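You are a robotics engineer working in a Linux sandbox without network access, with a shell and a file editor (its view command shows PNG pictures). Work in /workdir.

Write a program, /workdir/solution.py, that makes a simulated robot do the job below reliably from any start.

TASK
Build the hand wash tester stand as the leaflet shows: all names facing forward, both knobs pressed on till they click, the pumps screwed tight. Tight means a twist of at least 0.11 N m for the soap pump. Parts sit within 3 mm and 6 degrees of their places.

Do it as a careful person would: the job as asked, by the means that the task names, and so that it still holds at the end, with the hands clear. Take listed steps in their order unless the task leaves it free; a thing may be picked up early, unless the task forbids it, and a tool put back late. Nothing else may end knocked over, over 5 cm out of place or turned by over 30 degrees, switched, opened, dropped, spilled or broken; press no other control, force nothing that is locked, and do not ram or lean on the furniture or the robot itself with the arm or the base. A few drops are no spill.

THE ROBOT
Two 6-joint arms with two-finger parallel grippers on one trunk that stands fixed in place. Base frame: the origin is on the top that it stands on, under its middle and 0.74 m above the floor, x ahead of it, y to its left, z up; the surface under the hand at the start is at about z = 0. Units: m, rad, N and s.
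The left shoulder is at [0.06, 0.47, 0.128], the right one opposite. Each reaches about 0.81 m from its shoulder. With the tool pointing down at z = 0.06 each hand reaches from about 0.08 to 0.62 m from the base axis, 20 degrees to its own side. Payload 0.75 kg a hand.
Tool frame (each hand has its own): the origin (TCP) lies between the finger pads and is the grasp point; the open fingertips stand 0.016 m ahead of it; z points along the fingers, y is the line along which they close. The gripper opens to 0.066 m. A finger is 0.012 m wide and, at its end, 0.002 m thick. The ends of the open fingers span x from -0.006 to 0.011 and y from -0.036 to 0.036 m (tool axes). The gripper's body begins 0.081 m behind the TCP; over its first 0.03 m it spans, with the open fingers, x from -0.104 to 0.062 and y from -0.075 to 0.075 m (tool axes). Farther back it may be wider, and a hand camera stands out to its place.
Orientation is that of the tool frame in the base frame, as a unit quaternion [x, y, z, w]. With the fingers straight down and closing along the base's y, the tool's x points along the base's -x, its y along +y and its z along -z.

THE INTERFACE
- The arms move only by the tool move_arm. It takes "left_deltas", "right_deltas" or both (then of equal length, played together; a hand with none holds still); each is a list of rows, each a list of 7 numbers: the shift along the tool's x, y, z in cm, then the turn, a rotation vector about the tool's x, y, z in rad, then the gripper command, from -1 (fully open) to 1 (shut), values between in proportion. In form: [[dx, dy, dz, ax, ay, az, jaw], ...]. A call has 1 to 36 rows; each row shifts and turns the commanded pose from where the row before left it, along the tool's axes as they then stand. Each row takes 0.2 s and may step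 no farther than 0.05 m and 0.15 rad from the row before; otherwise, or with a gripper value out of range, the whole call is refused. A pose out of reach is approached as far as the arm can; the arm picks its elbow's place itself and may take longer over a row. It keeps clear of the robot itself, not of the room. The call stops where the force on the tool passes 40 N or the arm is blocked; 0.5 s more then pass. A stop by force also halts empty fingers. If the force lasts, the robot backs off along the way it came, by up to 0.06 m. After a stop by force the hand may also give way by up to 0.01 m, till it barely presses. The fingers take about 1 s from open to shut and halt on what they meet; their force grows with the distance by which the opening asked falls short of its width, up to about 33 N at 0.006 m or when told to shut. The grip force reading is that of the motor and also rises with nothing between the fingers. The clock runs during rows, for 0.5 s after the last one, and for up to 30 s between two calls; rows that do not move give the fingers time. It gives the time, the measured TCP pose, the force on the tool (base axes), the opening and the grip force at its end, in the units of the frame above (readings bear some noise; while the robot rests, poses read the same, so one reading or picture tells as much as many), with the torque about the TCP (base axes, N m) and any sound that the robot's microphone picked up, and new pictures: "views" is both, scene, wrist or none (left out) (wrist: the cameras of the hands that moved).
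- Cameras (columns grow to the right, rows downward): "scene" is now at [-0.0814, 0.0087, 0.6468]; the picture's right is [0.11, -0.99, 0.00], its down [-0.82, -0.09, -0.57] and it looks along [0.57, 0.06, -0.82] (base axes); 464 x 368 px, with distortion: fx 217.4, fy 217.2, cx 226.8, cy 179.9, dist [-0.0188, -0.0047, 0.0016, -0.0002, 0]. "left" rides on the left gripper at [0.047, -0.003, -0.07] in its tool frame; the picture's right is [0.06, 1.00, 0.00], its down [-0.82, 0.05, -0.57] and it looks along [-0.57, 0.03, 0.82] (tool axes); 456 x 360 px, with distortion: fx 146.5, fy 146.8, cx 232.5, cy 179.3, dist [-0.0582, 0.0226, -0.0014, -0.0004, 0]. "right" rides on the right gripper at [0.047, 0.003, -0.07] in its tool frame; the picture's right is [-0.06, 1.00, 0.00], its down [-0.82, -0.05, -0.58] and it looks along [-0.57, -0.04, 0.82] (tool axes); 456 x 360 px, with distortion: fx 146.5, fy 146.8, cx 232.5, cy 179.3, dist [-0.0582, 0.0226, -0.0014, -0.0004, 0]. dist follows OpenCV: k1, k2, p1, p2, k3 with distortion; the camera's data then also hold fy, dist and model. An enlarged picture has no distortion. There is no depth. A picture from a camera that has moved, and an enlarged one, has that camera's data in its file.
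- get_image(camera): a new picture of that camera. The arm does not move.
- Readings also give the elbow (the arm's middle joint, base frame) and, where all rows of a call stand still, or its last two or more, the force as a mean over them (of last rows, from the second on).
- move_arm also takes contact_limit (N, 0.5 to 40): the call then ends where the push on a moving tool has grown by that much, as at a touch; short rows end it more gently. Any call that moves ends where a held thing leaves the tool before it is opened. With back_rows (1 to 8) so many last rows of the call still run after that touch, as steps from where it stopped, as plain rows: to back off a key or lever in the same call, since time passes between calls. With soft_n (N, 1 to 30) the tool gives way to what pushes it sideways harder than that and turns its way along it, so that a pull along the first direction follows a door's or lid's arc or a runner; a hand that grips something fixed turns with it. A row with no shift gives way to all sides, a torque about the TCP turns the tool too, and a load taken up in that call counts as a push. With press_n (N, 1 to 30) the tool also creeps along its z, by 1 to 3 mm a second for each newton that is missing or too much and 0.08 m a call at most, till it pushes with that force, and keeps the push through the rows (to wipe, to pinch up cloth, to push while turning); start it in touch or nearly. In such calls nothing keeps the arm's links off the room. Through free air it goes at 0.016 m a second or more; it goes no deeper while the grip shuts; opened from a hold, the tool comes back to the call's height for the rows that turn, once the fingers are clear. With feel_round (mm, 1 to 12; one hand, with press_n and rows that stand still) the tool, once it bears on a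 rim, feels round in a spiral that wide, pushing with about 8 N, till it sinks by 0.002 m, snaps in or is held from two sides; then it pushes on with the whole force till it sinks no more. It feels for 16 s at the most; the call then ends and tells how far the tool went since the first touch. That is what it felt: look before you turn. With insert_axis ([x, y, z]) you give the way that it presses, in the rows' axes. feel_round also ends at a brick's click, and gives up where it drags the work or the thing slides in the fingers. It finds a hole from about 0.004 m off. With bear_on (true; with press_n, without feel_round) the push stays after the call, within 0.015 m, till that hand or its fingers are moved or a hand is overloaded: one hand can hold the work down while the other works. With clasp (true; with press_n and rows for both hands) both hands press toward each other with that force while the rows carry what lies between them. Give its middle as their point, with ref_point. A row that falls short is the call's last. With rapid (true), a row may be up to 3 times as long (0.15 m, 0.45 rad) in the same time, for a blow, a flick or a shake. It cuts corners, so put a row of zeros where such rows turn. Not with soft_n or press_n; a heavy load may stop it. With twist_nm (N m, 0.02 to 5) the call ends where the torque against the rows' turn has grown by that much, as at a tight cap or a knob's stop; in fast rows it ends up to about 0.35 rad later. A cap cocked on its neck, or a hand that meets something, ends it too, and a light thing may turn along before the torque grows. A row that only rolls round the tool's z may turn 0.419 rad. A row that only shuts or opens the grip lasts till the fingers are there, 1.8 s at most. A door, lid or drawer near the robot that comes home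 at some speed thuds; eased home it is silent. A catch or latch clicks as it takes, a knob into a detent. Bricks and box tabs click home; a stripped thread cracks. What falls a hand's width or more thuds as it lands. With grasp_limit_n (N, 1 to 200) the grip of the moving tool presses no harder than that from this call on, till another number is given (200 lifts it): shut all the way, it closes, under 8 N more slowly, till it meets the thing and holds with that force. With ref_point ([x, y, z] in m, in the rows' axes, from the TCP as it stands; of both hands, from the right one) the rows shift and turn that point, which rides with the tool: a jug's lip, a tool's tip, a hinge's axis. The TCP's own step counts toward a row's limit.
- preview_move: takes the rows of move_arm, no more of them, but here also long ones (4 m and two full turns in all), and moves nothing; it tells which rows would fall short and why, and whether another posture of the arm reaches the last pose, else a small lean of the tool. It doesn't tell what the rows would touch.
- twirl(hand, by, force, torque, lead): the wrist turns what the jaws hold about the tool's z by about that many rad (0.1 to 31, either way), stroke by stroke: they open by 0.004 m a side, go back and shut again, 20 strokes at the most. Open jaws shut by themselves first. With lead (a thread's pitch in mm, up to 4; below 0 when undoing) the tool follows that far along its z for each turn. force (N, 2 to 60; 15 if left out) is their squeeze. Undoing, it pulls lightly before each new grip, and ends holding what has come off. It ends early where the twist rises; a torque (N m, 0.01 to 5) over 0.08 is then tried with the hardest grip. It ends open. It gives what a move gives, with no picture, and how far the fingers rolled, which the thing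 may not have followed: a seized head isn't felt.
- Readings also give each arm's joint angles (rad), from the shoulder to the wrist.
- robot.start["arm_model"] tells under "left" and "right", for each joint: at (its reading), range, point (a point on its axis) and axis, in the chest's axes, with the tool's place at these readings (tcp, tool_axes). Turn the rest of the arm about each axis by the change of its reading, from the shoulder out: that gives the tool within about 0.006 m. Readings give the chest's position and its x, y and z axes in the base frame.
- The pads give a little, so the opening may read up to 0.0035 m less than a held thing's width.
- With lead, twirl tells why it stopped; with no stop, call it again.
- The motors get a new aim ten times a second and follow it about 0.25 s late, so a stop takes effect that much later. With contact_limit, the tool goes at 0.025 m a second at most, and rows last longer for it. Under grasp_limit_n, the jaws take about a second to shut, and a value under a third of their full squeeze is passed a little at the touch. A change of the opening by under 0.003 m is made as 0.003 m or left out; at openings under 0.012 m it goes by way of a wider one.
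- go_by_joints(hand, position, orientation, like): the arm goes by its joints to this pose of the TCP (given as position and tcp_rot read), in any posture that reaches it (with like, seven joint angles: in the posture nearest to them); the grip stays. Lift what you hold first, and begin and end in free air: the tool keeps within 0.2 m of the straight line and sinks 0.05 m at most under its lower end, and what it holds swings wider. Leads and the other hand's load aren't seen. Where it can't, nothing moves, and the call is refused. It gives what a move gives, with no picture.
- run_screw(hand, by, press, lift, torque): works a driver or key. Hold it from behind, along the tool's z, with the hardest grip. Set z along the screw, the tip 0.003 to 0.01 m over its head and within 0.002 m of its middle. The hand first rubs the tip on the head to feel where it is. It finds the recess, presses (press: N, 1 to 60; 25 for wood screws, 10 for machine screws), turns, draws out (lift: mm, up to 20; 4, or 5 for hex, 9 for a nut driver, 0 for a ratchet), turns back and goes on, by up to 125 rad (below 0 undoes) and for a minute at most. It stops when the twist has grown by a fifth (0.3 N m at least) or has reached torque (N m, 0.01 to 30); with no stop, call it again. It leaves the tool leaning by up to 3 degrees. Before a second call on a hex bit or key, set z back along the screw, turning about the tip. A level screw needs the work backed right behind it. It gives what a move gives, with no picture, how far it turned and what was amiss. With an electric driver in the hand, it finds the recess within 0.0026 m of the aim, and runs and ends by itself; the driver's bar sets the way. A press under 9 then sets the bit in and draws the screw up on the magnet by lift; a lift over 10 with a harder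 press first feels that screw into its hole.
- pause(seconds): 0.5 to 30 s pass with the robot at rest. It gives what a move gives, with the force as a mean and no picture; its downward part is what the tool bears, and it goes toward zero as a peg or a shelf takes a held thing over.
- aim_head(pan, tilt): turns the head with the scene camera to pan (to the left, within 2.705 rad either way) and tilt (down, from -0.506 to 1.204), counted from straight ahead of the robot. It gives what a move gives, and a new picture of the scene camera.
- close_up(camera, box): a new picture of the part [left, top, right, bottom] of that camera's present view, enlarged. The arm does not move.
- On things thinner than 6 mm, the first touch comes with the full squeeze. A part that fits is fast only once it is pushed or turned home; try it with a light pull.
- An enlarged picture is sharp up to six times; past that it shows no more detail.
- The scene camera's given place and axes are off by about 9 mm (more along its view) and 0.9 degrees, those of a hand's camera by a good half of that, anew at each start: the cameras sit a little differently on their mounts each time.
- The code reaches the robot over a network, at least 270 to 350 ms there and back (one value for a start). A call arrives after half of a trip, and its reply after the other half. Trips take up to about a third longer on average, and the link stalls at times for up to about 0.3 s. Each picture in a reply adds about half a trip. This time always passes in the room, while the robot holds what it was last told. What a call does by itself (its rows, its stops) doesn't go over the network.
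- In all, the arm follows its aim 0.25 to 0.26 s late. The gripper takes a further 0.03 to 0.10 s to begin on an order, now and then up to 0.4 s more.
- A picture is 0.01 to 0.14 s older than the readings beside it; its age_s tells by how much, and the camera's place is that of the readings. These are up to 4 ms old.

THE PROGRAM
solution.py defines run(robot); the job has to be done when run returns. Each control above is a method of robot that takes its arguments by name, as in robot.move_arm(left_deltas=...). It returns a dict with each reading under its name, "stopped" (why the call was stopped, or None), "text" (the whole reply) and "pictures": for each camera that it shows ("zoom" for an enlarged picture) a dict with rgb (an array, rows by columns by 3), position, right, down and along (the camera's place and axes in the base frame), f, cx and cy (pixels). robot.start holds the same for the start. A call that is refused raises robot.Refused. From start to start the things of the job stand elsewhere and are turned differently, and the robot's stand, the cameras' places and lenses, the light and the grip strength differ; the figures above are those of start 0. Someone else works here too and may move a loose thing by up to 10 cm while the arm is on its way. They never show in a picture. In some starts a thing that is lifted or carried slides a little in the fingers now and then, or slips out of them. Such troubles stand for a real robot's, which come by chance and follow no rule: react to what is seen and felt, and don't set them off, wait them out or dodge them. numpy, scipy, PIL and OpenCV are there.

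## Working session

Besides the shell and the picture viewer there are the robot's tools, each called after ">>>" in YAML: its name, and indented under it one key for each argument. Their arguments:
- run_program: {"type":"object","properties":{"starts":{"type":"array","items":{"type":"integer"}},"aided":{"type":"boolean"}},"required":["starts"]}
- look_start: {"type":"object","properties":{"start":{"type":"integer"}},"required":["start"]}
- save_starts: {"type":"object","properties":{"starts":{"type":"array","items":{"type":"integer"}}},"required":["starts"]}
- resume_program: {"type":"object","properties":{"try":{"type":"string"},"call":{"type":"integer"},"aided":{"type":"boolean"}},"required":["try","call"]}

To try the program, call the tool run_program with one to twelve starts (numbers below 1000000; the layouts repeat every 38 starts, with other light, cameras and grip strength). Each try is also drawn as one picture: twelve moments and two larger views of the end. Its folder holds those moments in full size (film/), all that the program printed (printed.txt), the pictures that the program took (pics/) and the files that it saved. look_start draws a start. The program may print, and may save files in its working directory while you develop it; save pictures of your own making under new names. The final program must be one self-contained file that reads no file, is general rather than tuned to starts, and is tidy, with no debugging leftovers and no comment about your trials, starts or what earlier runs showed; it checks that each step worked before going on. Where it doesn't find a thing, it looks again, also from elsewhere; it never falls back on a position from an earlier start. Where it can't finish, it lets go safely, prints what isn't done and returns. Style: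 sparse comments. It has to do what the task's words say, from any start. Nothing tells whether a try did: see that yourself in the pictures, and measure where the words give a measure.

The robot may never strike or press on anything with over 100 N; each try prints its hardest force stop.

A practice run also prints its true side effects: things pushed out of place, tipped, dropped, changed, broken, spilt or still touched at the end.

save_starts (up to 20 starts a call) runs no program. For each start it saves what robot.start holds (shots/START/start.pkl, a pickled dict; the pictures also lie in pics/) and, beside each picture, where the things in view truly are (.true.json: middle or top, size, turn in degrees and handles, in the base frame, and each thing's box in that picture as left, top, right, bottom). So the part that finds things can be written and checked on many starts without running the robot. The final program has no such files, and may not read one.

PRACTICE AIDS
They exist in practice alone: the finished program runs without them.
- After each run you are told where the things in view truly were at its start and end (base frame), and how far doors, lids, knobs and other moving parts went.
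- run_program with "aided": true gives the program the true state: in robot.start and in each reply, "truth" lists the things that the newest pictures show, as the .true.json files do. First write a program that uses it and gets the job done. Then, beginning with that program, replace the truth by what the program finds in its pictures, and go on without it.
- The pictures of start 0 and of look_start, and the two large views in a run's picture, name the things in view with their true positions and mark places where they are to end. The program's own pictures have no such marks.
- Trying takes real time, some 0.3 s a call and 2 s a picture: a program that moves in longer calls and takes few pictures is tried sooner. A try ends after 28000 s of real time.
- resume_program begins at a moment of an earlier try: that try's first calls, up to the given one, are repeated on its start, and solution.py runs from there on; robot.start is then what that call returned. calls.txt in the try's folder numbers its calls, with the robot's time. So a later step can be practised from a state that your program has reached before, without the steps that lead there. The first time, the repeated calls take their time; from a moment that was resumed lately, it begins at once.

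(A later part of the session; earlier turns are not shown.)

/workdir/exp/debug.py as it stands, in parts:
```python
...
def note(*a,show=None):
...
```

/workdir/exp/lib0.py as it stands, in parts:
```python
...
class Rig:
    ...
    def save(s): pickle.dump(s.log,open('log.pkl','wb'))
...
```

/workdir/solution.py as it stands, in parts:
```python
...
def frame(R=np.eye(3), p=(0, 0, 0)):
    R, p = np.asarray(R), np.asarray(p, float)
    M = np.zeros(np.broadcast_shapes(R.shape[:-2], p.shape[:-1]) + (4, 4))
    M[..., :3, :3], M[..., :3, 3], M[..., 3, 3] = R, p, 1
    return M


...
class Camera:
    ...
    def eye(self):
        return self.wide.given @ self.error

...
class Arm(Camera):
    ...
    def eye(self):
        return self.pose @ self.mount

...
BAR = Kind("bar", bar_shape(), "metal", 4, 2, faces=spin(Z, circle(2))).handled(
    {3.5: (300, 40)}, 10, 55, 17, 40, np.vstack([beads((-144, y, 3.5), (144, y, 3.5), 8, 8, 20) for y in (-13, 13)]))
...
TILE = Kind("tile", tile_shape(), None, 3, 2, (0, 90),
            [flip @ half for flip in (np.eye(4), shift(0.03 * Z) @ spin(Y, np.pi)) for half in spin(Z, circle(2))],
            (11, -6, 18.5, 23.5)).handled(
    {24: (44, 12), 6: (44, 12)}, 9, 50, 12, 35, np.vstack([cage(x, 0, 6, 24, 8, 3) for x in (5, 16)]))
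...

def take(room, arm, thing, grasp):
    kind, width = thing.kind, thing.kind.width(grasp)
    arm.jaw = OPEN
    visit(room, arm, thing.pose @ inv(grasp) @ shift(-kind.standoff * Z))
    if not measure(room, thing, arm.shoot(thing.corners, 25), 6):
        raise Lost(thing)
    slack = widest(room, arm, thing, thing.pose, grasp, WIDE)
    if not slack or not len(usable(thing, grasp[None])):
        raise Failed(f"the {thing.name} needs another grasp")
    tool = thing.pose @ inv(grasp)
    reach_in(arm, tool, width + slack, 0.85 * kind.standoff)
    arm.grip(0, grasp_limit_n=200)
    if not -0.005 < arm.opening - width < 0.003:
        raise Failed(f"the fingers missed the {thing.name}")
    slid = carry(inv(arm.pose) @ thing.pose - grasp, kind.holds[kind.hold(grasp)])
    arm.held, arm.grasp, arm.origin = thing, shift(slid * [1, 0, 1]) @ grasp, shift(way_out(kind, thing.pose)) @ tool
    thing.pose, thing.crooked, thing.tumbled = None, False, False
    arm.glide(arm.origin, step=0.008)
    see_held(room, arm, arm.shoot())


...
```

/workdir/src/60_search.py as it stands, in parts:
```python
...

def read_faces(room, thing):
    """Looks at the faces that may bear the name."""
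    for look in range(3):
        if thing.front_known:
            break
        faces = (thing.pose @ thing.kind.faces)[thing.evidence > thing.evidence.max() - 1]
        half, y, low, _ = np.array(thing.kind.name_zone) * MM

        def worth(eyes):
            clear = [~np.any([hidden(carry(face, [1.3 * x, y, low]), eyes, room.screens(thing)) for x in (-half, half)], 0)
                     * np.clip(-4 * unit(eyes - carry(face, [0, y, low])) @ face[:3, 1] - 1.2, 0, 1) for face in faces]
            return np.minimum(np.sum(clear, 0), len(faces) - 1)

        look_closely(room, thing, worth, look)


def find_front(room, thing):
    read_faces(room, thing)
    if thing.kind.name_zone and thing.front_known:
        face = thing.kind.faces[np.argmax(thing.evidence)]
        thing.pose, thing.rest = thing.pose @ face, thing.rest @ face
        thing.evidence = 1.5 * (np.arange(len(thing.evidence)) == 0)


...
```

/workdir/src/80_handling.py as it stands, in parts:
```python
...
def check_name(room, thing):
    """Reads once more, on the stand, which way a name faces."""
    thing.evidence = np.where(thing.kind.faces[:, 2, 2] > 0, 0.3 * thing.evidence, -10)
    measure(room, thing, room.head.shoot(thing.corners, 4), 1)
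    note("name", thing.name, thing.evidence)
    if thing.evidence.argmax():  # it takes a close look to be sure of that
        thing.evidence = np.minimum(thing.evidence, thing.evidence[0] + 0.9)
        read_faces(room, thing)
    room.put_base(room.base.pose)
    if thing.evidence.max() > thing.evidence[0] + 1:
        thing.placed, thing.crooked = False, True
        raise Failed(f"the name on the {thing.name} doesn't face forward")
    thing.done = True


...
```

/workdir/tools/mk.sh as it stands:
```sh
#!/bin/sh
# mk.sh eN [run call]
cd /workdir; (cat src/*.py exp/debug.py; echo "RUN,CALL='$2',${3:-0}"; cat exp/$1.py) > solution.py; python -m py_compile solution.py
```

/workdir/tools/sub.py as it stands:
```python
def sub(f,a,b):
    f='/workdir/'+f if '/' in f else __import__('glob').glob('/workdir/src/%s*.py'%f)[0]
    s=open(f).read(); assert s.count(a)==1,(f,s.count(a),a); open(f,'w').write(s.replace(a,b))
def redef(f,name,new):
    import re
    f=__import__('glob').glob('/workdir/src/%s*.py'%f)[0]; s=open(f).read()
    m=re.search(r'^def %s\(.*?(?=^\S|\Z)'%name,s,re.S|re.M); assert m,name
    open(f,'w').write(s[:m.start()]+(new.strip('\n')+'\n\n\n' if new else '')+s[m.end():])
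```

```bash
cd /workdir && sed -n '205,236p;270,298p' runs/045_start356/debug.txt; grep -n "def feasible" -B2 -A60 src/70_plan.py | head -150
```

```text
[230 570s]#101 base 0.814 372 [-0.06 -0.11 -0.15  0.01 -0.01  0.02] [0.61 0.26 0.91 0.29 0.34 0.25]
[230 570s] CHECKPOINT 230
[230 570s] SPOILT yellow tile
[230 570s] take yellow tile left [0.26 0.25 0.01] [ 0.  0. -1.]
[232 578s]#102 measure yellow tile 0.867 1.0 [-0.21 -0.15  0.46 -0.07  0.01 -0.32]
[232 578s]   face 1 0.278 4.608 0.133
[232 578s]   face 3 0.257 4.597 0.008
[234 584s] at grasp [-0.43  0.16 -0.13  0.02  0.26  0.1 ]
[235 586s] gripped yellow tile 42.8 33.2
[237 588s]#103 held yellow tile 1.0 44 [-1.34 -0.15 -0.45  0.04 -0.04 -0.05]
[237 588s] insert -0.03 [ 0. -0. -1.]
[239 593s]#104 held yellow tile 1.0 44 [ 0.2  -0.11 -0.37  0.02  0.05 -0.03]
[239 593s]#105 base 0.791 258 [-0.18  0.11  0.08 -0.01 -0.01 -0.1 ] [0.16 0.13 0.21 0.08 0.25 0.08]
[241 596s]#106 held yellow tile 1.0 44 [ 0.33 -0.02 -0.46  0.02  0.09 -0.02]
[241 596s]#107 base 0.759 249 [ 0.53 -0.24 -0.13  0.    0.02  0.01] [0.16 0.14 0.2  0.08 0.24 0.07]
[242 599s] before [-0.83  0.21  8.74 -0.31 -0.19  0.01]
[243 618s]    >> move_arm {'press_n': 10, 'feel_round': 6} the left: [-0.0002, -0.0001, -0.0002]
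[244 618s] felt [ 0.34 -1.12  1.65 -0.74 -1.23  0.36] 42.8
[248 624s]#108 base 0.832 311 [-0.41  0.07  0.1  -0.01  0.05  0.01] [0.14 0.11 0.21 0.08 0.22 0.08]
[249 624s]#109 seated yellow tile 1.0 0.667 [ 0.36 -0.43  0.28  0.01 -0.    0.03]
[251 632s]#110 base 0.823 396 [ 0.24 -0.7  -0.73 -0.02 -0.12  0.08] [0.6  0.24 0.9  0.28 0.33 0.24]
[251 632s] CHECKPOINT 251
[252 632s]#111 measure yellow tile 0.917 0.458 [ 0.36 -0.61  0.21  0.03  0.01  0.15]
[252 632s] name yellow tile [  0.45   0.9  -10.   -10.  ]
[254 638s]#112 measure yellow tile 0.868 0.625 [-0.35 -0.53 -0.12  0.01 -0.01  0.07]
[254 638s]   face 1 0.633 4.727 0.228
[254 638s] FAILED yellow tile the name on the yellow tile doesn't face forward
[258 646s]#113 base 0.813 362 [-0.06  0.06  0.02  0.07  0.04  0.  ] [0.6  0.25 0.91 0.28 0.33 0.25]
[258 646s] CHECKPOINT 258
[260 650s]#114 measure green tile 1.0 1.0 [-0.78 -0.92  0.62 -0.05 -0.1  -0.37]
[260 650s]   face 1 0.576 5.067 0.007
[260 650s]   face 3 0.544 5.428 0.008
[299 734s]   face 0 0.273 4.573 0.005
[299 734s]   face 2 0.253 4.484 0.005
[301 739s]#130 base 0.824 378 [ 0.13 -0.42  0.27  0.03  0.03  0.07] [0.6  0.25 0.9  0.28 0.34 0.24]
[302 739s]#131 measure purple tile 1.0 1.0 [ 0.59  0.57  0.04 -0.01 -0.   -0.13]
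[302 739s] CHECKPOINT 302
[302 739s] take yellow tile left [0.35 0.03 0.03] [ 0. -0. -1.]
[304 746s]#132 measure yellow tile 0.944 0.667 [-0.25 -0.8   0.12  0.45  2.78  0.29]
[304 746s]   face 1 0.317 4.673 0.019
[306 752s] at grasp [-2.61  0.72  1.28  0.26  0.19  0.09]
[307 754s] gripped yellow tile 42.8 33.3
[309 756s]#133 held yellow tile 0.955 42 [-0.9  -0.2   0.45  0.02 -0.11 -0.01]
[309 756s] insert -0.03 [ 0. -0. -1.]
[311 764s]#134 held yellow tile 0.822 37 [-0.29  0.03  0.17  0.   -0.06 -0.01]
[311 764s]#135 base 0.828 279 [-0.14  0.12  0.12 -0.04 -0.07 -0.09] [0.15 0.13 0.21 0.08 0.22 0.07]
[313 767s]#136 held yellow tile 1.0 45 [ 0.11 -0.03 -0.12  0.01  0.01 -0.01]
[313 767s]#137 base 0.763 232 [ 0.18 -0.   -0.05 -0.01  0.02  0.01] [0.15 0.13 0.2  0.08 0.23 0.07]
[314 770s] before [ 0.03 -0.13  8.9  -0.34 -0.1   0.02]
[315 774s]    >> move_arm {'press_n': 10, 'feel_round': 6} the left: [-0.0007, -0.0014, -0.0095] | stopped in row 3 (left hand): SANK.
[316 775s] felt [-0.73 -1.47 -0.92  0.12  0.04  0.02] 42.8
[320 780s]#138 base 0.863 335 [-0.12 -0.05 -0.12  0.02 -0.07 -0.07] [0.14 0.11 0.21 0.09 0.21 0.08]
[321 780s]#139 seated yellow tile 1.0 0.667 [-0.07 -0.35  0.15 -0.   -0.01 -0.02]
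[323 788s]#140 base 0.816 429 [ 0.13 -0.9   1.07 -0.01  0.12  0.08] [0.6  0.24 0.89 0.28 0.34 0.23]
[323 788s] CHECKPOINT 323
[324 788s]#141 measure yellow tile 0.875 0.438 [ 0.01 -0.61 -0.07  0.02 -0.   -0.14]
[324 788s] name yellow tile [  0.45  -0.6  -10.   -10.  ]
[325 788s]#142 base 0.842 410 [ 0.03 -0.09 -0.11  0.01 -0.01  0.01] [0.6  0.24 0.89 0.28 0.34 0.24]
[325 788s] CHECKPOINT 325
[327 796s]#143 measure purple tile 1.0 1.0 [-1.24 -2.56 -1.19 -0.12 -0.03  0.03]
[327 796s]   face 1 0.538 5.658 0.418
69-
70-
71:def feasible(room, thing, poses):
72-    """For each arm the grasps that work at any of the poses, and their merits. Failures shuffle their order."""
73-    grasps, ways, rng = usable(thing, thing.kind.grasps), {}, np.random.default_rng(thing.failures)
74-    for arm in room.arms:
75-        merit = merits(room, arm, thing, poses, grasps).max(0) + rng.normal(0, 0.2 * max(thing.failures - 1, 0), len(grasps))
76-        ways[arm] = grasps[merit > -np.inf], merit[merit > -np.inf]
77-    return ways
78-
79-
80-def firm(kind, ways):
81-    """Only the grasps that serve to put a thing in its place."""
82-    return {arm: [column[(kind.hold(way[0]) == 0) & (np.abs(way[0][:, 1, 2]) < 0.7)] for column in way]
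83-            for arm, way in ways.items()}
84-
85-
86-def free_spots(room, thing):
87-    """Places to set a thing down, those first that both arms reach well."""
88-    points, radius = table_grid(0.02), min(thing.kind.radius, 0.055)
89-    balls = np.append(points + 0.02 * Z, np.full((len(points), 1), 0.7 * radius if thing.kind is BOTTLE else radius), 1)
90-    gaps = clearance(balls[:, None], room.obstacles(thing), floor=False)
91-    reach = np.max([norm(points - arm.shoulder, axis=1) for arm in room.arms], 0)
92-    spots = []
93-    for k in np.argsort(np.maximum(reach, 0.55) - 3 * gaps):
94-        if gaps[k] > 0.015 and points[k, 0] > 0.09 and all(norm(points[k] - other) > 0.05 for other in spots):
95-            spots.append(points[k])
96-    return spots[:20]
97-
98-
99-def staging_poses(room, thing, spot, rest):
100-    poses = shift(spot) @ spin(Z, circle(12)) @ rest
101-    free = clearance(place_balls(poses, thing.kind.balls), room.obstacles(thing), floor=False) > 0.004
102-    return poses[free & (carry(rest, thing.shape.corners)[:, 2].min() > -0.004)]
103-
104-
105-def plan_detour(room, thing, takes, goals):
106-    """Where to set a thing down so that it can be taken anew and brought to its place: (arm, grasp, pose)."""
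107-    kind, spots, options = thing.kind, free_spots(room, thing), []
108-    toppled = kind is BOTTLE and thing.rest[2, 2] < 0.9
109-    if toppled and spots:  # it has to stand up first
110-        goals = shift(spots[0]) @ spin(Z, circle(12))
111-    wants = firm(kind, feasible(room, thing, goals))
112-    rests = kind.rests[:1 if kind in (BOTTLE, PUMP) and not toppled else 2]
113-    rests = {tuple((rest @ face)[2, :3].round(3)): kind.resting(rest @ face) for rest in rests for face in kind.faces}
114-    for spot in spots:
115-        for rest in rests.values():
116-            poses = staging_poses(room, thing, spot, rest)
117-            there = best_carry(room, thing, takes, poses) if len(poses) else []
118-            if any(arm for _, arm, _ in there):
119-                upright = (10 if toppled else 2) * rest[2, :3] @ goals[0, 2, :3]
120-                options += [(merit + max(onward[0], -30) + upright, arm, grasp, pose) for (merit, arm, grasp), onward, pose
121-                            in zip(there, best_carry(room, thing, wants, poses), poses) if arm]
122-        if sum(option[0] > -7 for option in options) > 8:
123-            break
124-    if not options:
125-        if thing.pose is not None and thing.failures % 3 == 2:  # it may not lie the way it seemed to
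126-            thing.lose(thing.middle)
127-        raise Failed(f"no hand can move the {thing.name}")
128-    note("detour", max(o[0] for o in options), len(options))
129-    return max(options, key=lambda option: option[0])[1:]
130-
131-
```

```bash
cd /workdir && ls runs/045_start356 | head -30; ls runs/045_start356/film; tail -12 runs/045_start356/debug.txt; cat runs/045_start356/printed.txt | tail -20
```

```text
calls.txt
cp_100.pkl
cp_123.pkl
cp_125.pkl
cp_148.pkl
cp_150.pkl
cp_174.pkl
cp_182.pkl
cp_203.pkl
cp_205.pkl
cp_228.pkl
cp_230.pkl
cp_251.pkl
cp_258.pkl
cp_282.pkl
cp_284.pkl
cp_302.pkl
cp_323.pkl
cp_325.pkl
cp_349.pkl
cp_350.pkl
cp_72.pkl
cp_98.pkl
debug.txt
end.png
film
film.png
fits
pics
printed.txt
00_0s.png
01_32s.png
02_92s.png
03_129s.png
04_274s.png
05_352s.png
06_460s.png
07_571s.png
08_646s.png
09_704s.png
10_790s.png
11_849s.png
[339 826s]#148 held purple tile 1.0 46 [ 0.28 -0.08 -0.61  0.02  0.09 -0.02]
[339 826s]#149 base 0.686 225 [ 0.2   0.25 -0.08 -0.01  0.02  0.02] [0.16 0.14 0.26 0.16 0.23 0.11]
[340 830s] before [-0.31 -0.42  5.36 -0.16 -0.05  0.13]
[342 834s] felt [ 0.3  -0.78  1.71 -0.38 -0.41 -0.33] 42.8
[346 839s]#150 base 0.721 276 [-0.05 -0.01  0.2   0.05 -0.07 -0.  ] [0.14 0.14 0.23 0.1  0.21 0.08]
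[347 839s]#151 seated purple tile 0.943 0.667 [ 0.52 -0.12  0.5  -0.01  0.01 -0.03]
[349 848s]#152 base 0.865 443 [-0.09  1.15  1.29  0.1   0.12 -0.15] [0.59 0.23 0.88 0.28 0.33 0.22]
[349 848s] CHECKPOINT 349
[350 848s]#153 measure purple tile 0.853 0.458 [ 0.16 -0.26  0.04  0.   -0.01 -0.09]
[350 848s] name purple tile [  1.35   0.   -10.   -10.  ]
[350 848s] CHECKPOINT 350
[351 848s] END real 722.596 cpu 139.582
purple bottle: the name on the purple bottle doesn't face forward
yellow tile: the name on the yellow tile doesn't face forward
Not done: bar, knob, knob, pump, pump, pump, pump, the last check
```

View /workdir/runs/045_start356/end.png

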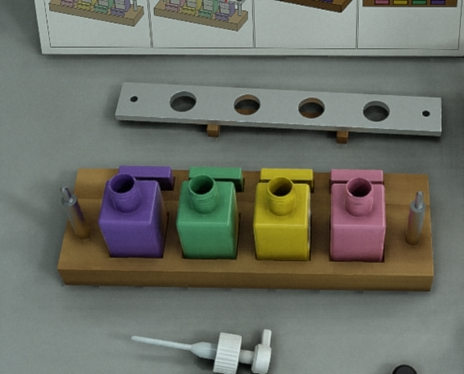

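```bash
cd /workdir && ls runs/045_start356/pics | tail -50 | tr '\n' ' '; ls runs/045_start356/fits | head -5; grep -n -E "^ *(25[0-5]|30[2-9]|31[0-9]|32[0-5]) " runs/045_start356/calls.txt | cut -c1-200
```

```text
321_zoom.json 321_zoom.png 326_left.json 326_left.png 328_left.json 328_left.png 334_zoom.json 334_zoom.png 336_scene.json 336_scene.png 337_zoom.json 337_zoom.png 339_zoom.json 339_zoom.png 344_left.json 344_left.png 346_left.json 346_left.png 348_left.json 348_left.png 356_left.json 356_left.png 357_zoom.json 357_zoom.png 359_scene.json 359_scene.png 360_zoom.json 360_zoom.png 361_scene.json 361_scene.png 363_zoom.json 363_zoom.png 366_zoom.json 366_zoom.png 371_left.json 371_left.png 373_left.json 373_left.png 375_left.json 375_left.png 383_left.json 383_left.png 384_zoom.json 384_zoom.png 386_scene.json 386_scene.png 387_zoom.json 387_zoom.png 388_zoom.json 388_zoom.png 001.jpg
001.pkl
002.jpg
002.pkl
003.jpg
250:250 632.1 s move_arm
251:251 632.4 s get_image
252:252 633.2 s close_up
253:253 638.2 s move_arm
254:254 638.5 s close_up
255:255 639.8 s go_by_joints
302:302 740.2 s close_up
303:303 745.5 s move_arm
304:304 745.8 s close_up
305:305 749.7 s move_arm
306:306 751.5 s move_arm
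307:307 753.8 s move_arm
308:308 756.0 s move_arm
309:309 756.3 s get_image
310:310 764.4 s move_arm
311:311 764.7 s get_image
312:312 767.1 s move_arm
313:313 767.4 s get_image
314:314 770.4 s move_arm
315:315 773.7 s move_arm
316:316 774.7 s go_by_joints
317:317 776.3 s move_arm
318:318 778.6 s move_arm
319:319 780.2 s move_arm
320:320 780.5 s get_image
321:321 781.1 s close_up
322:322 788.2 s move_arm
323:323 788.5 s get_image
324:324 789.2 s close_up
325:325 789.8 s get_image
```

```bash
cd /workdir && python - <<'E'
from PIL import Image
import glob
names=['279_zoom','281_zoom','282_zoom','337_zoom','339_zoom','344_left','348_left','356_left','357_zoom','360_zoom','384_zoom','387_zoom']
import os
fs=sorted(glob.glob('runs/045_start356/pics/*.png'))
print([os.path.basename(f) for f in fs if 270<int(os.path.basename(f)[:3])<290])
ims=[]
for n in names:
    p=f'runs/045_start356/pics/{n}.png'
    if os.path.exists(p): ims.append(Image.open(p).convert('RGB').resize((400,320)))
W=Image.new('RGB',(1600,320*3))
for i,im in enumerate(ims): W.paste(im,(400*(i%4),320*(i//4)))
W.save('view/a.png')
E
```

```text
['272_left.png', '274_left.png', '282_left.png', '283_zoom.png', '285_scene.png', '286_zoom.png', '288_zoom.png']
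```

View /workdir/view/a.png

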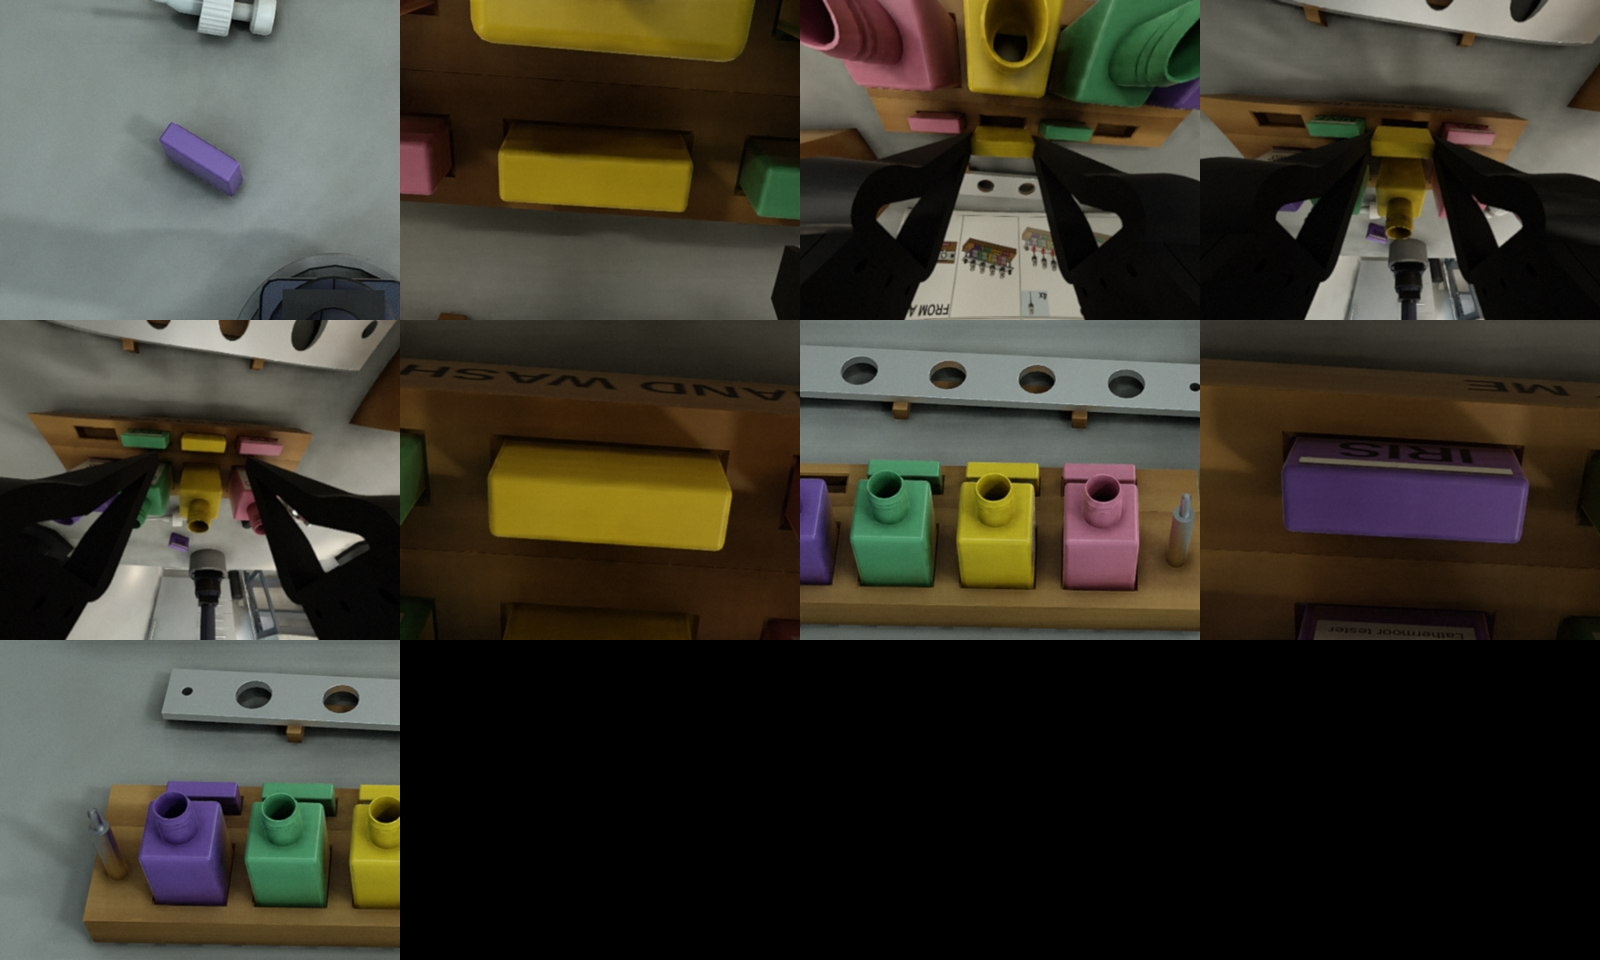

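```bash
cd /workdir && python - <<'E'
from PIL import Image
import glob,os
fs=sorted(glob.glob('runs/045_start356/pics/*.png'))
fs=[f for f in fs if 260<int(os.path.basename(f)[:3])<290]
print([os.path.basename(f) for f in fs])
ims=[Image.open(p).convert('RGB').resize((400,320)) for p in fs]
W=Image.new('RGB',(1600,320*3))
for i,im in enumerate(ims): W.paste(im,(400*(i%4),320*(i//4)))
W.save('view/a.png')
E
grep -n "yellow tile" runs/045_start356/debug.txt
```

```text
['261_scene.png', '262_zoom.png', '263_scene.png', '265_zoom.png', '270_left.png', '272_left.png', '274_left.png', '282_left.png', '283_zoom.png', '285_scene.png', '286_zoom.png', '288_zoom.png']
32:[61 123s] spot yellow tile [(1.0, 0), (1.0, 0), (0.69, 0)]
33:[62 123s]#19 measure yellow tile 1.0 1.0 [ 0.07  0.26 -0.07  0.03  0.01 -0.27]
75:[97 300s]#38 measure yellow tile 1.0 1.0 [-0.18 -0.12 -0.05 -0.   -0.   -0.02]
207:[230 570s] SPOILT yellow tile
208:[230 570s] take yellow tile left [0.26 0.25 0.01] [ 0.  0. -1.]
209:[232 578s]#102 measure yellow tile 0.867 1.0 [-0.21 -0.15  0.46 -0.07  0.01 -0.32]
213:[235 586s] gripped yellow tile 42.8 33.2
214:[237 588s]#103 held yellow tile 1.0 44 [-1.34 -0.15 -0.45  0.04 -0.04 -0.05]
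216:[239 593s]#104 held yellow tile 1.0 44 [ 0.2  -0.11 -0.37  0.02  0.05 -0.03]
218:[241 596s]#106 held yellow tile 1.0 44 [ 0.33 -0.02 -0.46  0.02  0.09 -0.02]
224:[249 624s]#109 seated yellow tile 1.0 0.667 [ 0.36 -0.43  0.28  0.01 -0.    0.03]
227:[252 632s]#111 measure yellow tile 0.917 0.458 [ 0.36 -0.61  0.21  0.03  0.01  0.15]
228:[252 632s] name yellow tile [  0.45   0.9  -10.   -10.  ]
229:[254 638s]#112 measure yellow tile 0.868 0.625 [-0.35 -0.53 -0.12  0.01 -0.01  0.07]
231:[254 638s] FAILED yellow tile the name on the yellow tile doesn't face forward
275:[302 739s] take yellow tile left [0.35 0.03 0.03] [ 0. -0. -1.]
276:[304 746s]#132 measure yellow tile 0.944 0.667 [-0.25 -0.8   0.12  0.45  2.78  0.29]
279:[307 754s] gripped yellow tile 42.8 33.3
280:[309 756s]#133 held yellow tile 0.955 42 [-0.9  -0.2   0.45  0.02 -0.11 -0.01]
282:[311 764s]#134 held yellow tile 0.822 37 [-0.29  0.03  0.17  0.   -0.06 -0.01]
284:[313 767s]#136 held yellow tile 1.0 45 [ 0.11 -0.03 -0.12  0.01  0.01 -0.01]
290:[321 780s]#139 seated yellow tile 1.0 0.667 [-0.07 -0.35  0.15 -0.   -0.01 -0.02]
293:[324 788s]#141 measure yellow tile 0.875 0.438 [ 0.01 -0.61 -0.07  0.02 -0.   -0.14]
294:[324 788s] name yellow tile [  0.45  -0.6  -10.   -10.  ]
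```

View /workdir/view/a.png

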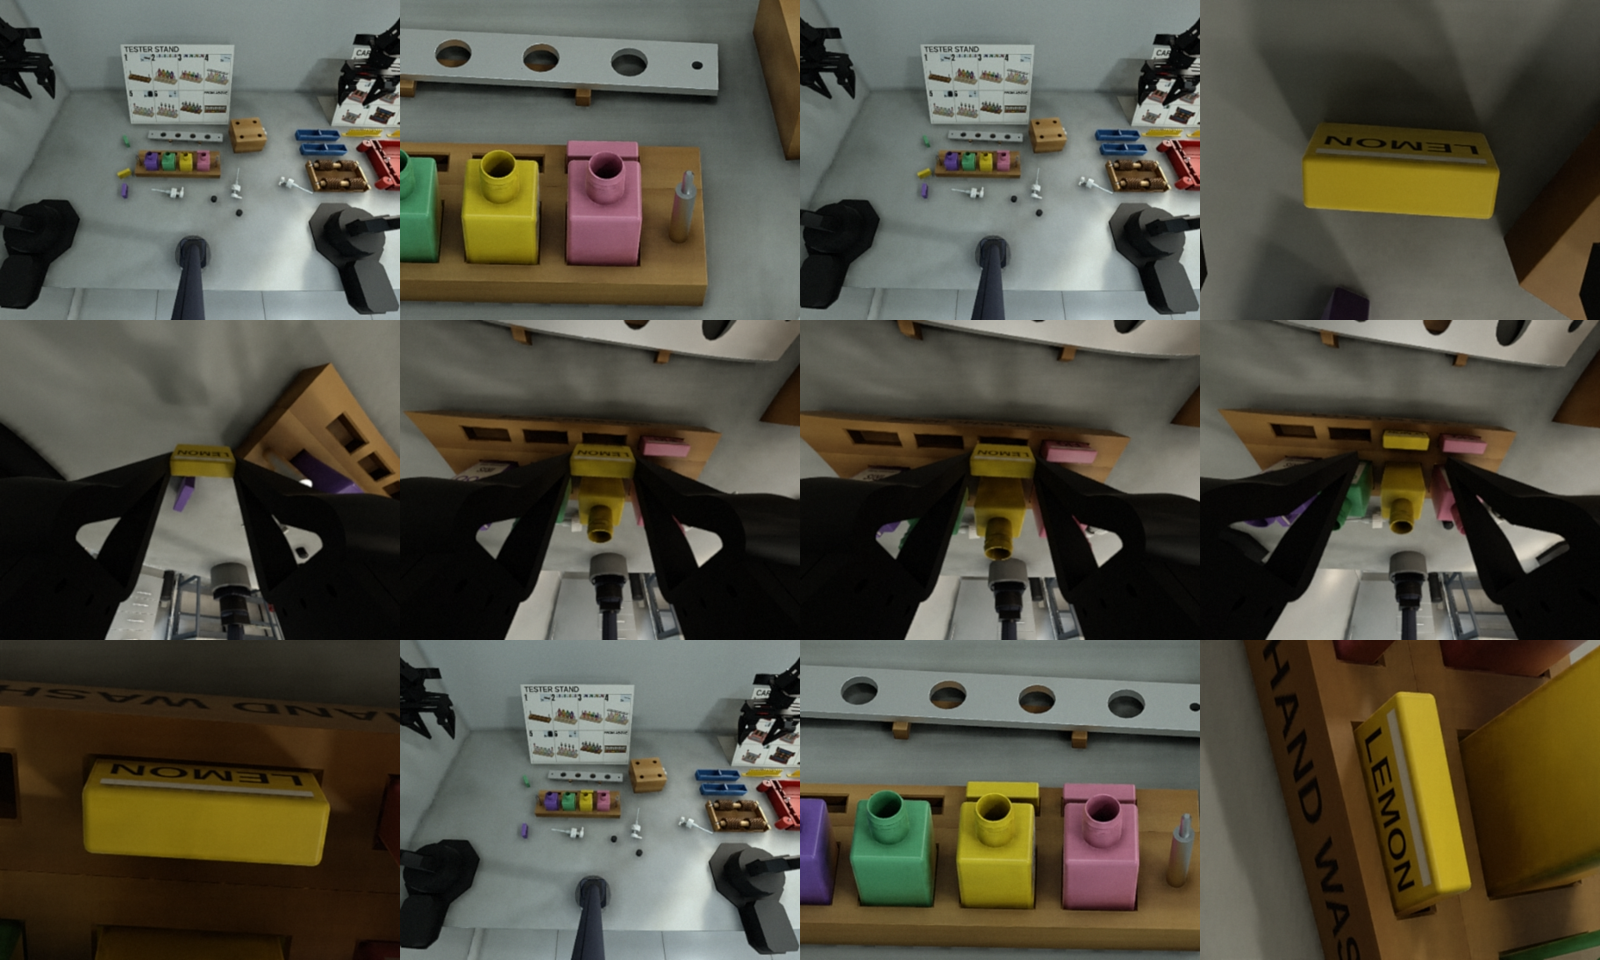

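```bash
cd /workdir && cat src/70_plan.py | sed -n '1,68p;130,160p'; grep -n "def put_base" -A14 src/40_room.py
```

```text
# ---------------------------------------------------------------- choosing grasps

WIDE, NARROW = 0.014, 0.008  # how much wider than a thing the fingers open
PAST_NOZZLE = 0.024  # a pump that is let go may swing round, and its nozzle must not catch on a finger


def way_out(kind, pose):
    """The lift that frees a thing from where it rests."""
    return pose[:3, 2] * kind.hover if pose[2, 2] > 0.9 else 0.04 * Z


def usable(thing, grasps):
    """The grasps in which the hand touches the thing with its pads alone."""
    solids, good = [(solid, np.eye(4)) for solid in thing.shape.solids], np.zeros(len(grasps), bool)
    for width in np.unique(thing.kind.widths[thing.kind.widths < OPEN]):
        chosen = thing.kind.width(grasps) == width
        hands = inv(grasps[chosen]) @ shift(np.outer([0, -0.01, -0.025], Z))[:, None]
        good[chosen] = clearance(place_balls(hands, hand_balls(width + 0.004)), solids, 0.002, floor=False).min(0) > 0
    return grasps[good]


def merits(room, arm, thing, poses, grasps, slack=NARROW):
    """How good each grasp is for taking or leaving the thing at each pose; -inf where it can't be done."""
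    kind = thing.kind
    grace = (len(grasps) == 1) + min(thing.failures / 4, 1.5)  # for a grasp that is chosen already, or hard to find
    least_gap, least_leeway = 0.001 - 0.002 * grace, 0.06 - 0.05 * min(grace, 1.2)
    tools = poses[:, None] @ inv(grasps)
    merit = np.full(tools.shape[:2], -np.inf)
    level = np.abs(tools[..., 2, 1]) < (0.2 if kind.sides and not thing.crooked else 0.55)
    for width in np.unique(kind.widths):
        chosen = level & (tools[..., 2, 2] < -0.1) & (kind.width(grasps) == width)
        if not chosen.any():
            continue
        _, first, copies = np.unique(tools[chosen].round(4).reshape(-1, 16) + 0.0, True, True, axis=0)
        tool, lift = tools[chosen][first], way_out(kind, poses[0])
        q = arm.solve(np.array([tool @ shift(-f * kind.standoff * Z) for f in (0, 0.25, 0.55, 1)]
                               + [shift(f * lift) @ tool for f in (0.5, 1)]))
        leeway = np.minimum(arm.leeway(q).min(0), 0.9 - np.abs(q - q[0]).max((0, 2)))
        gap, reached = np.full(len(tool), -1.0), leeway > least_leeway
        if reached.any():
            balls = arm.balls(q[:, reached], width + slack) * [1, 1, 1, 1.15]
            gap[reached] = clearance(balls, room.obstacles(thing), 0.012).min(0)
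        worth = (np.log(np.maximum(gap, 3e-4) / 0.012) + 0.5 * np.log(np.clip(leeway, 1e-3, 0.35) / 0.35)
                 - 0.7 * between(tool[:, :3, 2], -Z) ** 2 - 3 * np.abs(tool[:, 2, 1]) - 0.1 * np.abs(q[0, :, 3])
                 - 0.3 * (tool @ arm.mount)[:, 2, 2] - 0.5 * (width < 0.015) + 1000 * np.minimum(gap, 0))
        merit[chosen] = np.where(gap > least_gap, worth, -np.inf)[copies.ravel()]
    hold = kind.hold(grasps)
    held = (grasps @ shift(kind.holds[hold]))[:, :3, 3]
    if kind is PUMP:  # its tube should be in view
        merit -= 4 * np.maximum(0.7 - between(grasps[:, :3, 2], arm.mount[:3, 3] - held), 0)
    return merit - 300 * (held[:, 2] - kind.depth) - 2.5 * (hold > 0)


def widest(room, arm, thing, pose, grasp, most):
    """The most slack that the fingers have room for in a grasp, or 0."""
    return max((slack for slack in np.linspace(NARROW, most, 4)
                if merits(room, arm, thing, pose[None], grasp[None], slack) > -np.inf), default=0)


def best_carry(room, thing, takes, poses):
    """For each pose the best way to bring the thing there: (merit, arm, grasp)."""
    best = [(-np.inf, None, None)] * len(poses)
    for arm, (grasps, taking) in takes.items():
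        if len(grasps):
            total = merits(room, arm, thing, poses, grasps) + taking
            best = [max(old, (row.max(), arm, grasps[row.argmax()]), key=lambda way: way[0])
                    for old, row in zip(best, total)]
    return best


def free_seats(room, thing):
    """The poses on the base that the thing may end in."""
    kind = thing.kind
    if kind.sides:
        return thing.seat @ (kind.faces if kind is BAR else inv(kind.faces[[np.argmax(thing.evidence)]]))
    taken = [other.seat[0, 3] for other in room.all(kind) if other.placed]
    xs = [x for x in (POST_X if kind is KNOB else POCKET_X) if not np.isclose(x * MM, taken).any()]
    height = THREAD_TOP if kind is PUMP else BAR_Z + BAR_THICKNESS
    return np.concatenate([seat(x, ROW_Y, height) @ spin(Z, circle(24)) for x in xs])


def plan(room, thing, takes, direct=True):
    """The next carry: (arm, grasp, seat, None), or (arm, grasp, None, a pose on the table) if it needs a new grasp."""
    seats = free_seats(room, thing)
    goals = room.base.pose @ seats
    carries = best_carry(room, thing, firm(thing.kind, takes), goals)
    ways = [(merit + 15 * norm(goal[:3, 3] - arm.shoulder) * (thing.kind is PUMP), arm, grasp, seat, None)
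            for (merit, arm, grasp), goal, seat in zip(carries, goals, seats) if arm]
    if ways and direct and thing.front_known:
        return max(ways, key=lambda way: way[0])[1:]
    arm, grasp, pose = plan_detour(room, thing, takes, goals)
    return arm, grasp, None, pose


62:    def put_base(self, pose):
63-        self.base.pose = pose
64-        for thing in self.things:
65-            if thing.placed:
66-                thing.pose = None if pose is None else pose @ thing.seat
67-
68-    def screens(self, *ignored):
69-        return [(solid, thing.pose) for thing in self.things if thing.pose is not None and thing not in ignored
70-                for solid in thing.shape.solids]
71-
72-    def obstacles(self, *ignored):
73-        return [(solid, np.eye(4)) for solid in FIXTURES + self.unseen] + self.screens(*ignored)
74-
75-    @staticmethod
76-    def moving_balls(arm, path):
```

```bash
cd /workdir && python - <<'E'
exec(open('/workdir/tools/sub.py').read())
redef('60','find_front','''def turn_to_front(thing):
    """Once the name is found, its face becomes the first. Returns that turn of the thing's frame."""
    if not (thing.kind.name_zone and thing.front_known):
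        return np.eye(4)
    face = thing.kind.faces[np.argmax(thing.evidence)]
    thing.rest, thing.evidence = thing.rest @ face, 1.5 * (np.arange(len(thing.evidence)) == 0)
    return face
''')
sub('80','''        find_front(room, thing)
''','''        read_faces(room, thing)
        thing.pose = thing.pose @ turn_to_front(thing)
''')
sub('80','''        take(room, arm, thing, grasp)
    arm = room.bearer
''','''        take(room, arm, thing, grasp)
        arm.grasp = arm.grasp @ turn_to_front(thing)  # the look before the grasp may have shown more
    arm = room.bearer
''')
sub('80','''    if thing.evidence.argmax():  # it takes a close look to be sure of that
        thing.evidence = np.minimum(thing.evidence, thing.evidence[0] + 0.9)
        read_faces(room, thing)
''','''    thing.evidence = np.minimum(thing.evidence, thing.evidence[0] + 0.9)  # only a close look can prove it wrong
    read_faces(room, thing)
    note("name after", thing.name, thing.evidence)
''')
E
grep -n "find_front" src/*.py exp/debug.py; grep -n "def turn_to_front" -B3 -A12 src/60_search.py; grep -n "class Lost" -A10 src/*.py
cat > exp/e16.py <<'E'
# yellow and purple bottles and tiles are put in the wrong way round on purpose
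# purple: spoilt after the grasp (only check_name can notice); yellow: before it (the look before the grasp may notice)
_tf = turn_to_front; _bad = set(); _calls = {}
def turn_to_front(thing):
    face = _tf(thing)
    _calls[thing.name] = _calls.get(thing.name, 0) + 1
    when = {'yellow': 1, 'purple': 2, 'green': 2}.get(thing.tone)
    if thing.kind.name_zone and _calls[thing.name] == when:
        bad = thing.kind.faces[1 if thing.kind is TILE or thing.tone == 'yellow' else 3 if thing.tone == 'purple' else 2]
        thing.rest = thing.rest @ bad
        note('SPOILT', thing.name)
        return face @ bad
    return face
_nt = next_thing
def next_thing(room):
    t = _nt(room)
    return None if t.kind is BAR else t
E
tools/mk.sh e16
```

```text
325-        look_closely(room, thing, worth, look)
326-
327-
328:def turn_to_front(thing):
329-    """Once the name is found, its face becomes the first. Returns that turn of the thing's frame."""
330-    if not (thing.kind.name_zone and thing.front_known):
331-        return np.eye(4)
332-    face = thing.kind.faces[np.argmax(thing.evidence)]
333-    thing.rest, thing.evidence = thing.rest @ face, 1.5 * (np.arange(len(thing.evidence)) == 0)
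334-    return face
335-
336-
337-def find_leaflet(room):
338-    guess = Guess(shift(0.52 * X), (15, 50, 0, 0, 0, 3))
339-    sight = Sight(room.head.shoot(), LEAFLET.shape, "white", guess)
340-    sight.reversed = -1
src/00_head.py:29:class Lost(Failed):
src/00_head.py-30-    def __init__(self, thing):
src/00_head.py-31-        super().__init__(f"the {thing.name} isn't where it was")
src/00_head.py-32-        thing.lose(thing.middle)
src/00_head.py-33-
src/00_head.py-34-
src/00_head.py-35-# ---------------------------------------------------------------- geometry
src/00_head.py-36-
src/00_head.py-37-def turn(rotvec):
src/00_head.py-38-    return Rotation.from_rotvec(np.reshape(rotvec, (-1, 3))).as_matrix().reshape(np.shape(rotvec) + (3,))
src/00_head.py-39-
```

```bash
cd /workdir && python - <<'E'
exec(open('/workdir/tools/sub.py').read())
sub('80','''        arm.grasp = arm.grasp @ turn_to_front(thing)  # the look before the grasp may have shown more
    arm = room.bearer
''','''    arm = room.bearer
    arm.grasp = arm.grasp @ turn_to_front(thing)  # the look before the grasp may have shown more
''')
E
tools/mk.sh e16; grep -n "^def bring" -A24 src/80_handling.py
```

```text
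218:def bring(room, thing):
219-    """Moves a thing to its seat, or else to a place from where that can be done."""
220-    fresh = not room.bearer
221-    if fresh:
222-        if thing.pose is None:
223-            raise Failed(f"the {thing.name} is nowhere to be seen")
224-        read_faces(room, thing)
225-        thing.pose = thing.pose @ turn_to_front(thing)
226-        arm, grasp, _, _ = plan(room, thing, feasible(room, thing, thing.pose[None]))
227-        note("take", thing.name, arm.name, thing.middle, (thing.pose @ inv(grasp))[:3, 2])
228-        take(room, arm, thing, grasp)
229-    arm = room.bearer
230-    arm.grasp = arm.grasp @ turn_to_front(thing)  # the look before the grasp may have shown more
231-    _, _, seat, pose = plan(room, thing, {arm: (arm.grasp[None], np.zeros(1))}, fresh or thing.failures % 2)
232-    if seat is None:
233-        note("stage", pose[:3, 3])
234-        thing.detours += 1
235-        set_down(room, arm, pose)
236-    else:
237-        note("insert", seat[0, 3], (room.base.pose @ seat @ inv(arm.grasp))[:3, 2])
238-        insert(room, arm, seat)
239-
240-
241-def check_name(room, thing):
242-    """Reads once more, on the stand, which way a name faces."""
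```

>>> run_program:
  starts: [356,363,366]
  aided: true

```text
start 356: the program ran to its end; ended at 1703 s after 679 calls; force stops 0; side effects: none; picture: runs/046_start356/film.png
truly, at the start (base frame, m): tester base middle [0.304, 0.06, 0.048], turned 90.0 degrees; pink tester bottle middle [0.317, 0.269, 0.047], turned 94.0 degrees; pink scent tile middle [0.121, 0.121, 0.015], turned 2.0 degrees; yellow tester bottle middle [0.228, 0.333, 0.047], turned 40.0 degrees; yellow scent tile middle [0.26, 0.251, 0.015], turned 120.0 degrees; green tester bottle middle [0.321, 0.455, 0.047], turned 52.0 degrees; green scent tile middle [0.406, 0.274, 0.015], turned 28.0 degrees; purple tester bottle middle [0.119, 0.029, 0.047], turned -152.0 degrees; purple scent tile middle [0.194, 0.237, 0.015], turned 8.0 degrees; locking bar middle [0.434, 0.04, 0.015], turned -93.0 degrees; soap pump middle [0.213, -0.347, 0.019], turned 97.0 degrees; soap pump middle [0.197, 0.091, 0.019], turned -53.0 degrees; soap pump middle [0.227, -0.151, 0.019], turned -151.0 degrees; locking knob middle [0.173, -0.066, 0.009], turned -61.0 degrees; locking knob middle [0.127, -0.147, 0.009], turned -93.0 degrees; bar rest middle [0.434, 0.04, 0.006], turned -93.0 degrees
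truly, at the end (base frame, m): tester base middle [0.305, 0.06, 0.048], turned 90.0 degrees; pink tester bottle middle [0.288, -0.031, 0.055], turned 89.0 degrees; pink scent tile middle [0.339, -0.03, 0.031], turned 89.0 degrees; yellow tester bottle middle [0.289, 0.03, 0.055], turned 89.0 degrees; yellow scent tile middle [0.34, 0.029, 0.031], turned 90.0 degrees; green tester bottle middle [0.289, 0.09, 0.055], turned 89.0 degrees; green scent tile middle [0.34, 0.089, 0.031], turned 89.0 degrees; purple tester bottle middle [0.289, 0.149, 0.055], turned 89.0 degrees; purple scent tile middle [0.34, 0.149, 0.031], turned 89.0 degrees; locking bar middle [0.434, 0.04, 0.015], turned -93.0 degrees; soap pump middle [0.427, -0.269, 0.019], turned 36.0 degrees; soap pump middle [0.213, -0.347, 0.019], turned 97.0 degrees; soap pump middle [0.197, 0.091, 0.019], turned -53.0 degrees; soap pump middle [0.227, -0.151, 0.019], turned -151.0 degrees; locking knob middle [0.173, -0.066, 0.009], turned -61.0 degrees; locking knob middle [0.127, -0.147, 0.009], turned -93.0 degrees
yellow bottle: the name on the yellow bottle doesn't face forward
green bottle: the name on the green bottle doesn't face forward
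purple bottle: the name on the purple bottle doesn't face forward
green bottle: the green bottle isn't where it was
green bottle: the green bottle isn't where it was
green bottle: the green bottle isn't where it was
green bottle: the green bottle isn't where it was
green bottle: the green bottle isn't where it was
green bottle: the green bottle isn't where it was
green bottle: the green bottle isn't where it was
green bottle: the green bottle isn't where it was
green tile: the name on the green tile doesn't face forward
purple tile: the name on the purple tile doesn't face forward
Not done: bar, knob, knob, pump, pump, pump, pump, the last check

start 363: the program ran to its end; ended at 1061 s after 424 calls; force stops 0; side effects: none; picture: runs/046_start363/film.png
truly, at the start (base frame, m): tester base middle [0.261, 0.013, 0.048], turned 50.0 degrees; pink tester bottle middle [0.274, 0.221, 0.047], turned 98.0 degrees; pink scent tile middle [0.472, 0.342, 0.015], turned -8.0 degrees; yellow tester bottle middle [0.424, 0.201, 0.047], turned -3.0 degrees; yellow scent tile middle [0.118, 0.201, 0.015], turned 82.0 degrees; green tester bottle middle [0.429, 0.432, 0.047], turned 44.0 degrees; green scent tile middle [0.298, 0.342, 0.015], turned 106.0 degrees; purple tester bottle middle [0.373, 0.293, 0.047], turned -43.0 degrees; purple scent tile middle [0.14, 0.358, 0.015], turned 113.0 degrees; locking bar middle [0.435, -0.005, 0.015], turned -90.0 degrees; soap pump middle [0.255, -0.203, 0.019], turned -147.0 degrees; soap pump middle [0.255, -0.352, 0.019], turned -29.0 degrees; soap pump middle [0.12, -0.187, 0.019], turned 54.0 degrees; soap pump middle [0.52, -0.273, 0.019], turned -58.0 degrees; locking knob middle [0.489,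 -0.156, 0.009], turned 36.0 degrees; locking knob middle [0.183, -0.257, 0.009], turned 83.0 degrees
truly, at the end (base frame, m): tester base middle [0.26, 0.013, 0.048], turned 50.0 degrees; pink tester bottle middle [0.19, -0.046, 0.055], turned 50.0 degrees; pink scent tile middle [0.229, -0.078, 0.031], turned 50.0 degrees; yellow tester bottle middle [0.229, 0.0, 0.055], turned 50.0 degrees; yellow scent tile middle [0.268, -0.032, 0.031], turned 50.0 degrees; green tester bottle middle [0.268, 0.046, 0.055], turned 50.0 degrees; green scent tile middle [0.307, 0.013, 0.031], turned 50.0 degrees; purple tester bottle middle [0.307, 0.092, 0.055], turned 50.0 degrees; purple scent tile middle [0.346, 0.059, 0.031], turned 50.0 degrees; locking bar middle [0.435, -0.005, 0.015], turned -90.0 degrees; soap pump middle [0.255, -0.203, 0.019], turned -147.0 degrees; soap pump middle [0.255, -0.352, 0.019], turned -29.0 degrees; soap pump middle [0.12, -0.187, 0.019], turned 54.0 degrees; soap pump middle [0.52, -0.273, 0.019], turned -58.0 degrees; locking knob middle [0.489, -0.156, 0.009], turned 36.0 degrees; locking knob middle [0.183, -0.257, 0.009], turned 83.0 degrees
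yellow bottle: the name on the yellow bottle doesn't face forward
green bottle: the name on the green bottle doesn't face forward
green tile: the name on the green tile doesn't face forward
Not done: bar, knob, knob, pump, pump, pump, pump, the last check

start 366: the program ran to its end; ended at 1202 s after 468 calls; force stops 0; side effects: none; picture: runs/046_start366/film.png
truly, at the start (base frame, m): tester base middle [0.248, -0.012, 0.048], turned 80.0 degrees; pink tester bottle middle [0.178, 0.295, 0.047], turned -154.0 degrees; pink scent tile middle [0.353, 0.139, 0.015], turned -97.0 degrees; yellow tester bottle middle [0.288, 0.234, 0.047], turned -95.0 degrees; yellow scent tile middle [0.388, 0.36, 0.015], turned 28.0 degrees; green tester bottle middle [0.537, 0.347, 0.047], turned 2.0 degrees; green scent tile middle [0.491, 0.275, 0.015], turned 42.0 degrees; purple tester bottle middle [0.194, 0.201, 0.047], turned -151.0 degrees; purple scent tile middle [0.458, 0.325, 0.015], turned -164.0 degrees; locking bar middle [0.463, 0.026, 0.015], turned -87.0 degrees; soap pump middle [0.275, -0.245, 0.019], turned 107.0 degrees; soap pump middle [0.255, -0.333, 0.019], turned 74.0 degrees; soap pump middle [0.386, -0.33, 0.019], turned 19.0 degrees; soap pump middle [0.114, -0.163, 0.019], turned -53.0 degrees; locking knob middle [0.362, -0.078, 0.009], turned -81.0 degrees; locking knob middle [0.358, -0.122, 0.009], turned 76.0 degrees
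truly, at the end (base frame, m): tester base middle [0.248, -0.012, 0.048], turned 80.0 degrees; pink tester bottle middle [0.216, -0.099, 0.055], turned 80.0 degrees; pink scent tile middle [0.267, -0.107, 0.031], turned 80.0 degrees; yellow tester bottle middle [0.227, -0.039, 0.055], turned 80.0 degrees; yellow scent tile middle [0.277, -0.048, 0.031], turned 80.0 degrees; green tester bottle middle [0.238, 0.02, 0.055], turned 80.0 degrees; green scent tile middle [0.288, 0.01, 0.031], turned 80.0 degrees; purple tester bottle middle [0.248, 0.078, 0.055], turned 80.0 degrees; purple scent tile middle [0.298, 0.07, 0.031], turned 79.0 degrees; locking bar middle [0.463, 0.026, 0.015], turned -87.0 degrees; soap pump middle [0.275, -0.245, 0.019], turned 107.0 degrees; soap pump middle [0.255, -0.333, 0.019], turned 74.0 degrees; soap pump middle [0.386, -0.33, 0.019], turned 19.0 degrees; soap pump middle [0.114, -0.163, 0.019], turned -53.0 degrees; locking knob middle [0.362, -0.078, 0.009], turned -81.0 degrees; locking knob middle [0.358, -0.122, 0.009], turned 76.0 degrees
pink bottle: no free way for the left arm
yellow bottle: the name on the yellow bottle doesn't face forward
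green bottle: the name on the green bottle doesn't face forward
green tile: the name on the green tile doesn't face forward
purple tile: the name on the purple tile doesn't face forward
Not done: bar, knob, knob, pump, pump, pump, pump, the last check
```

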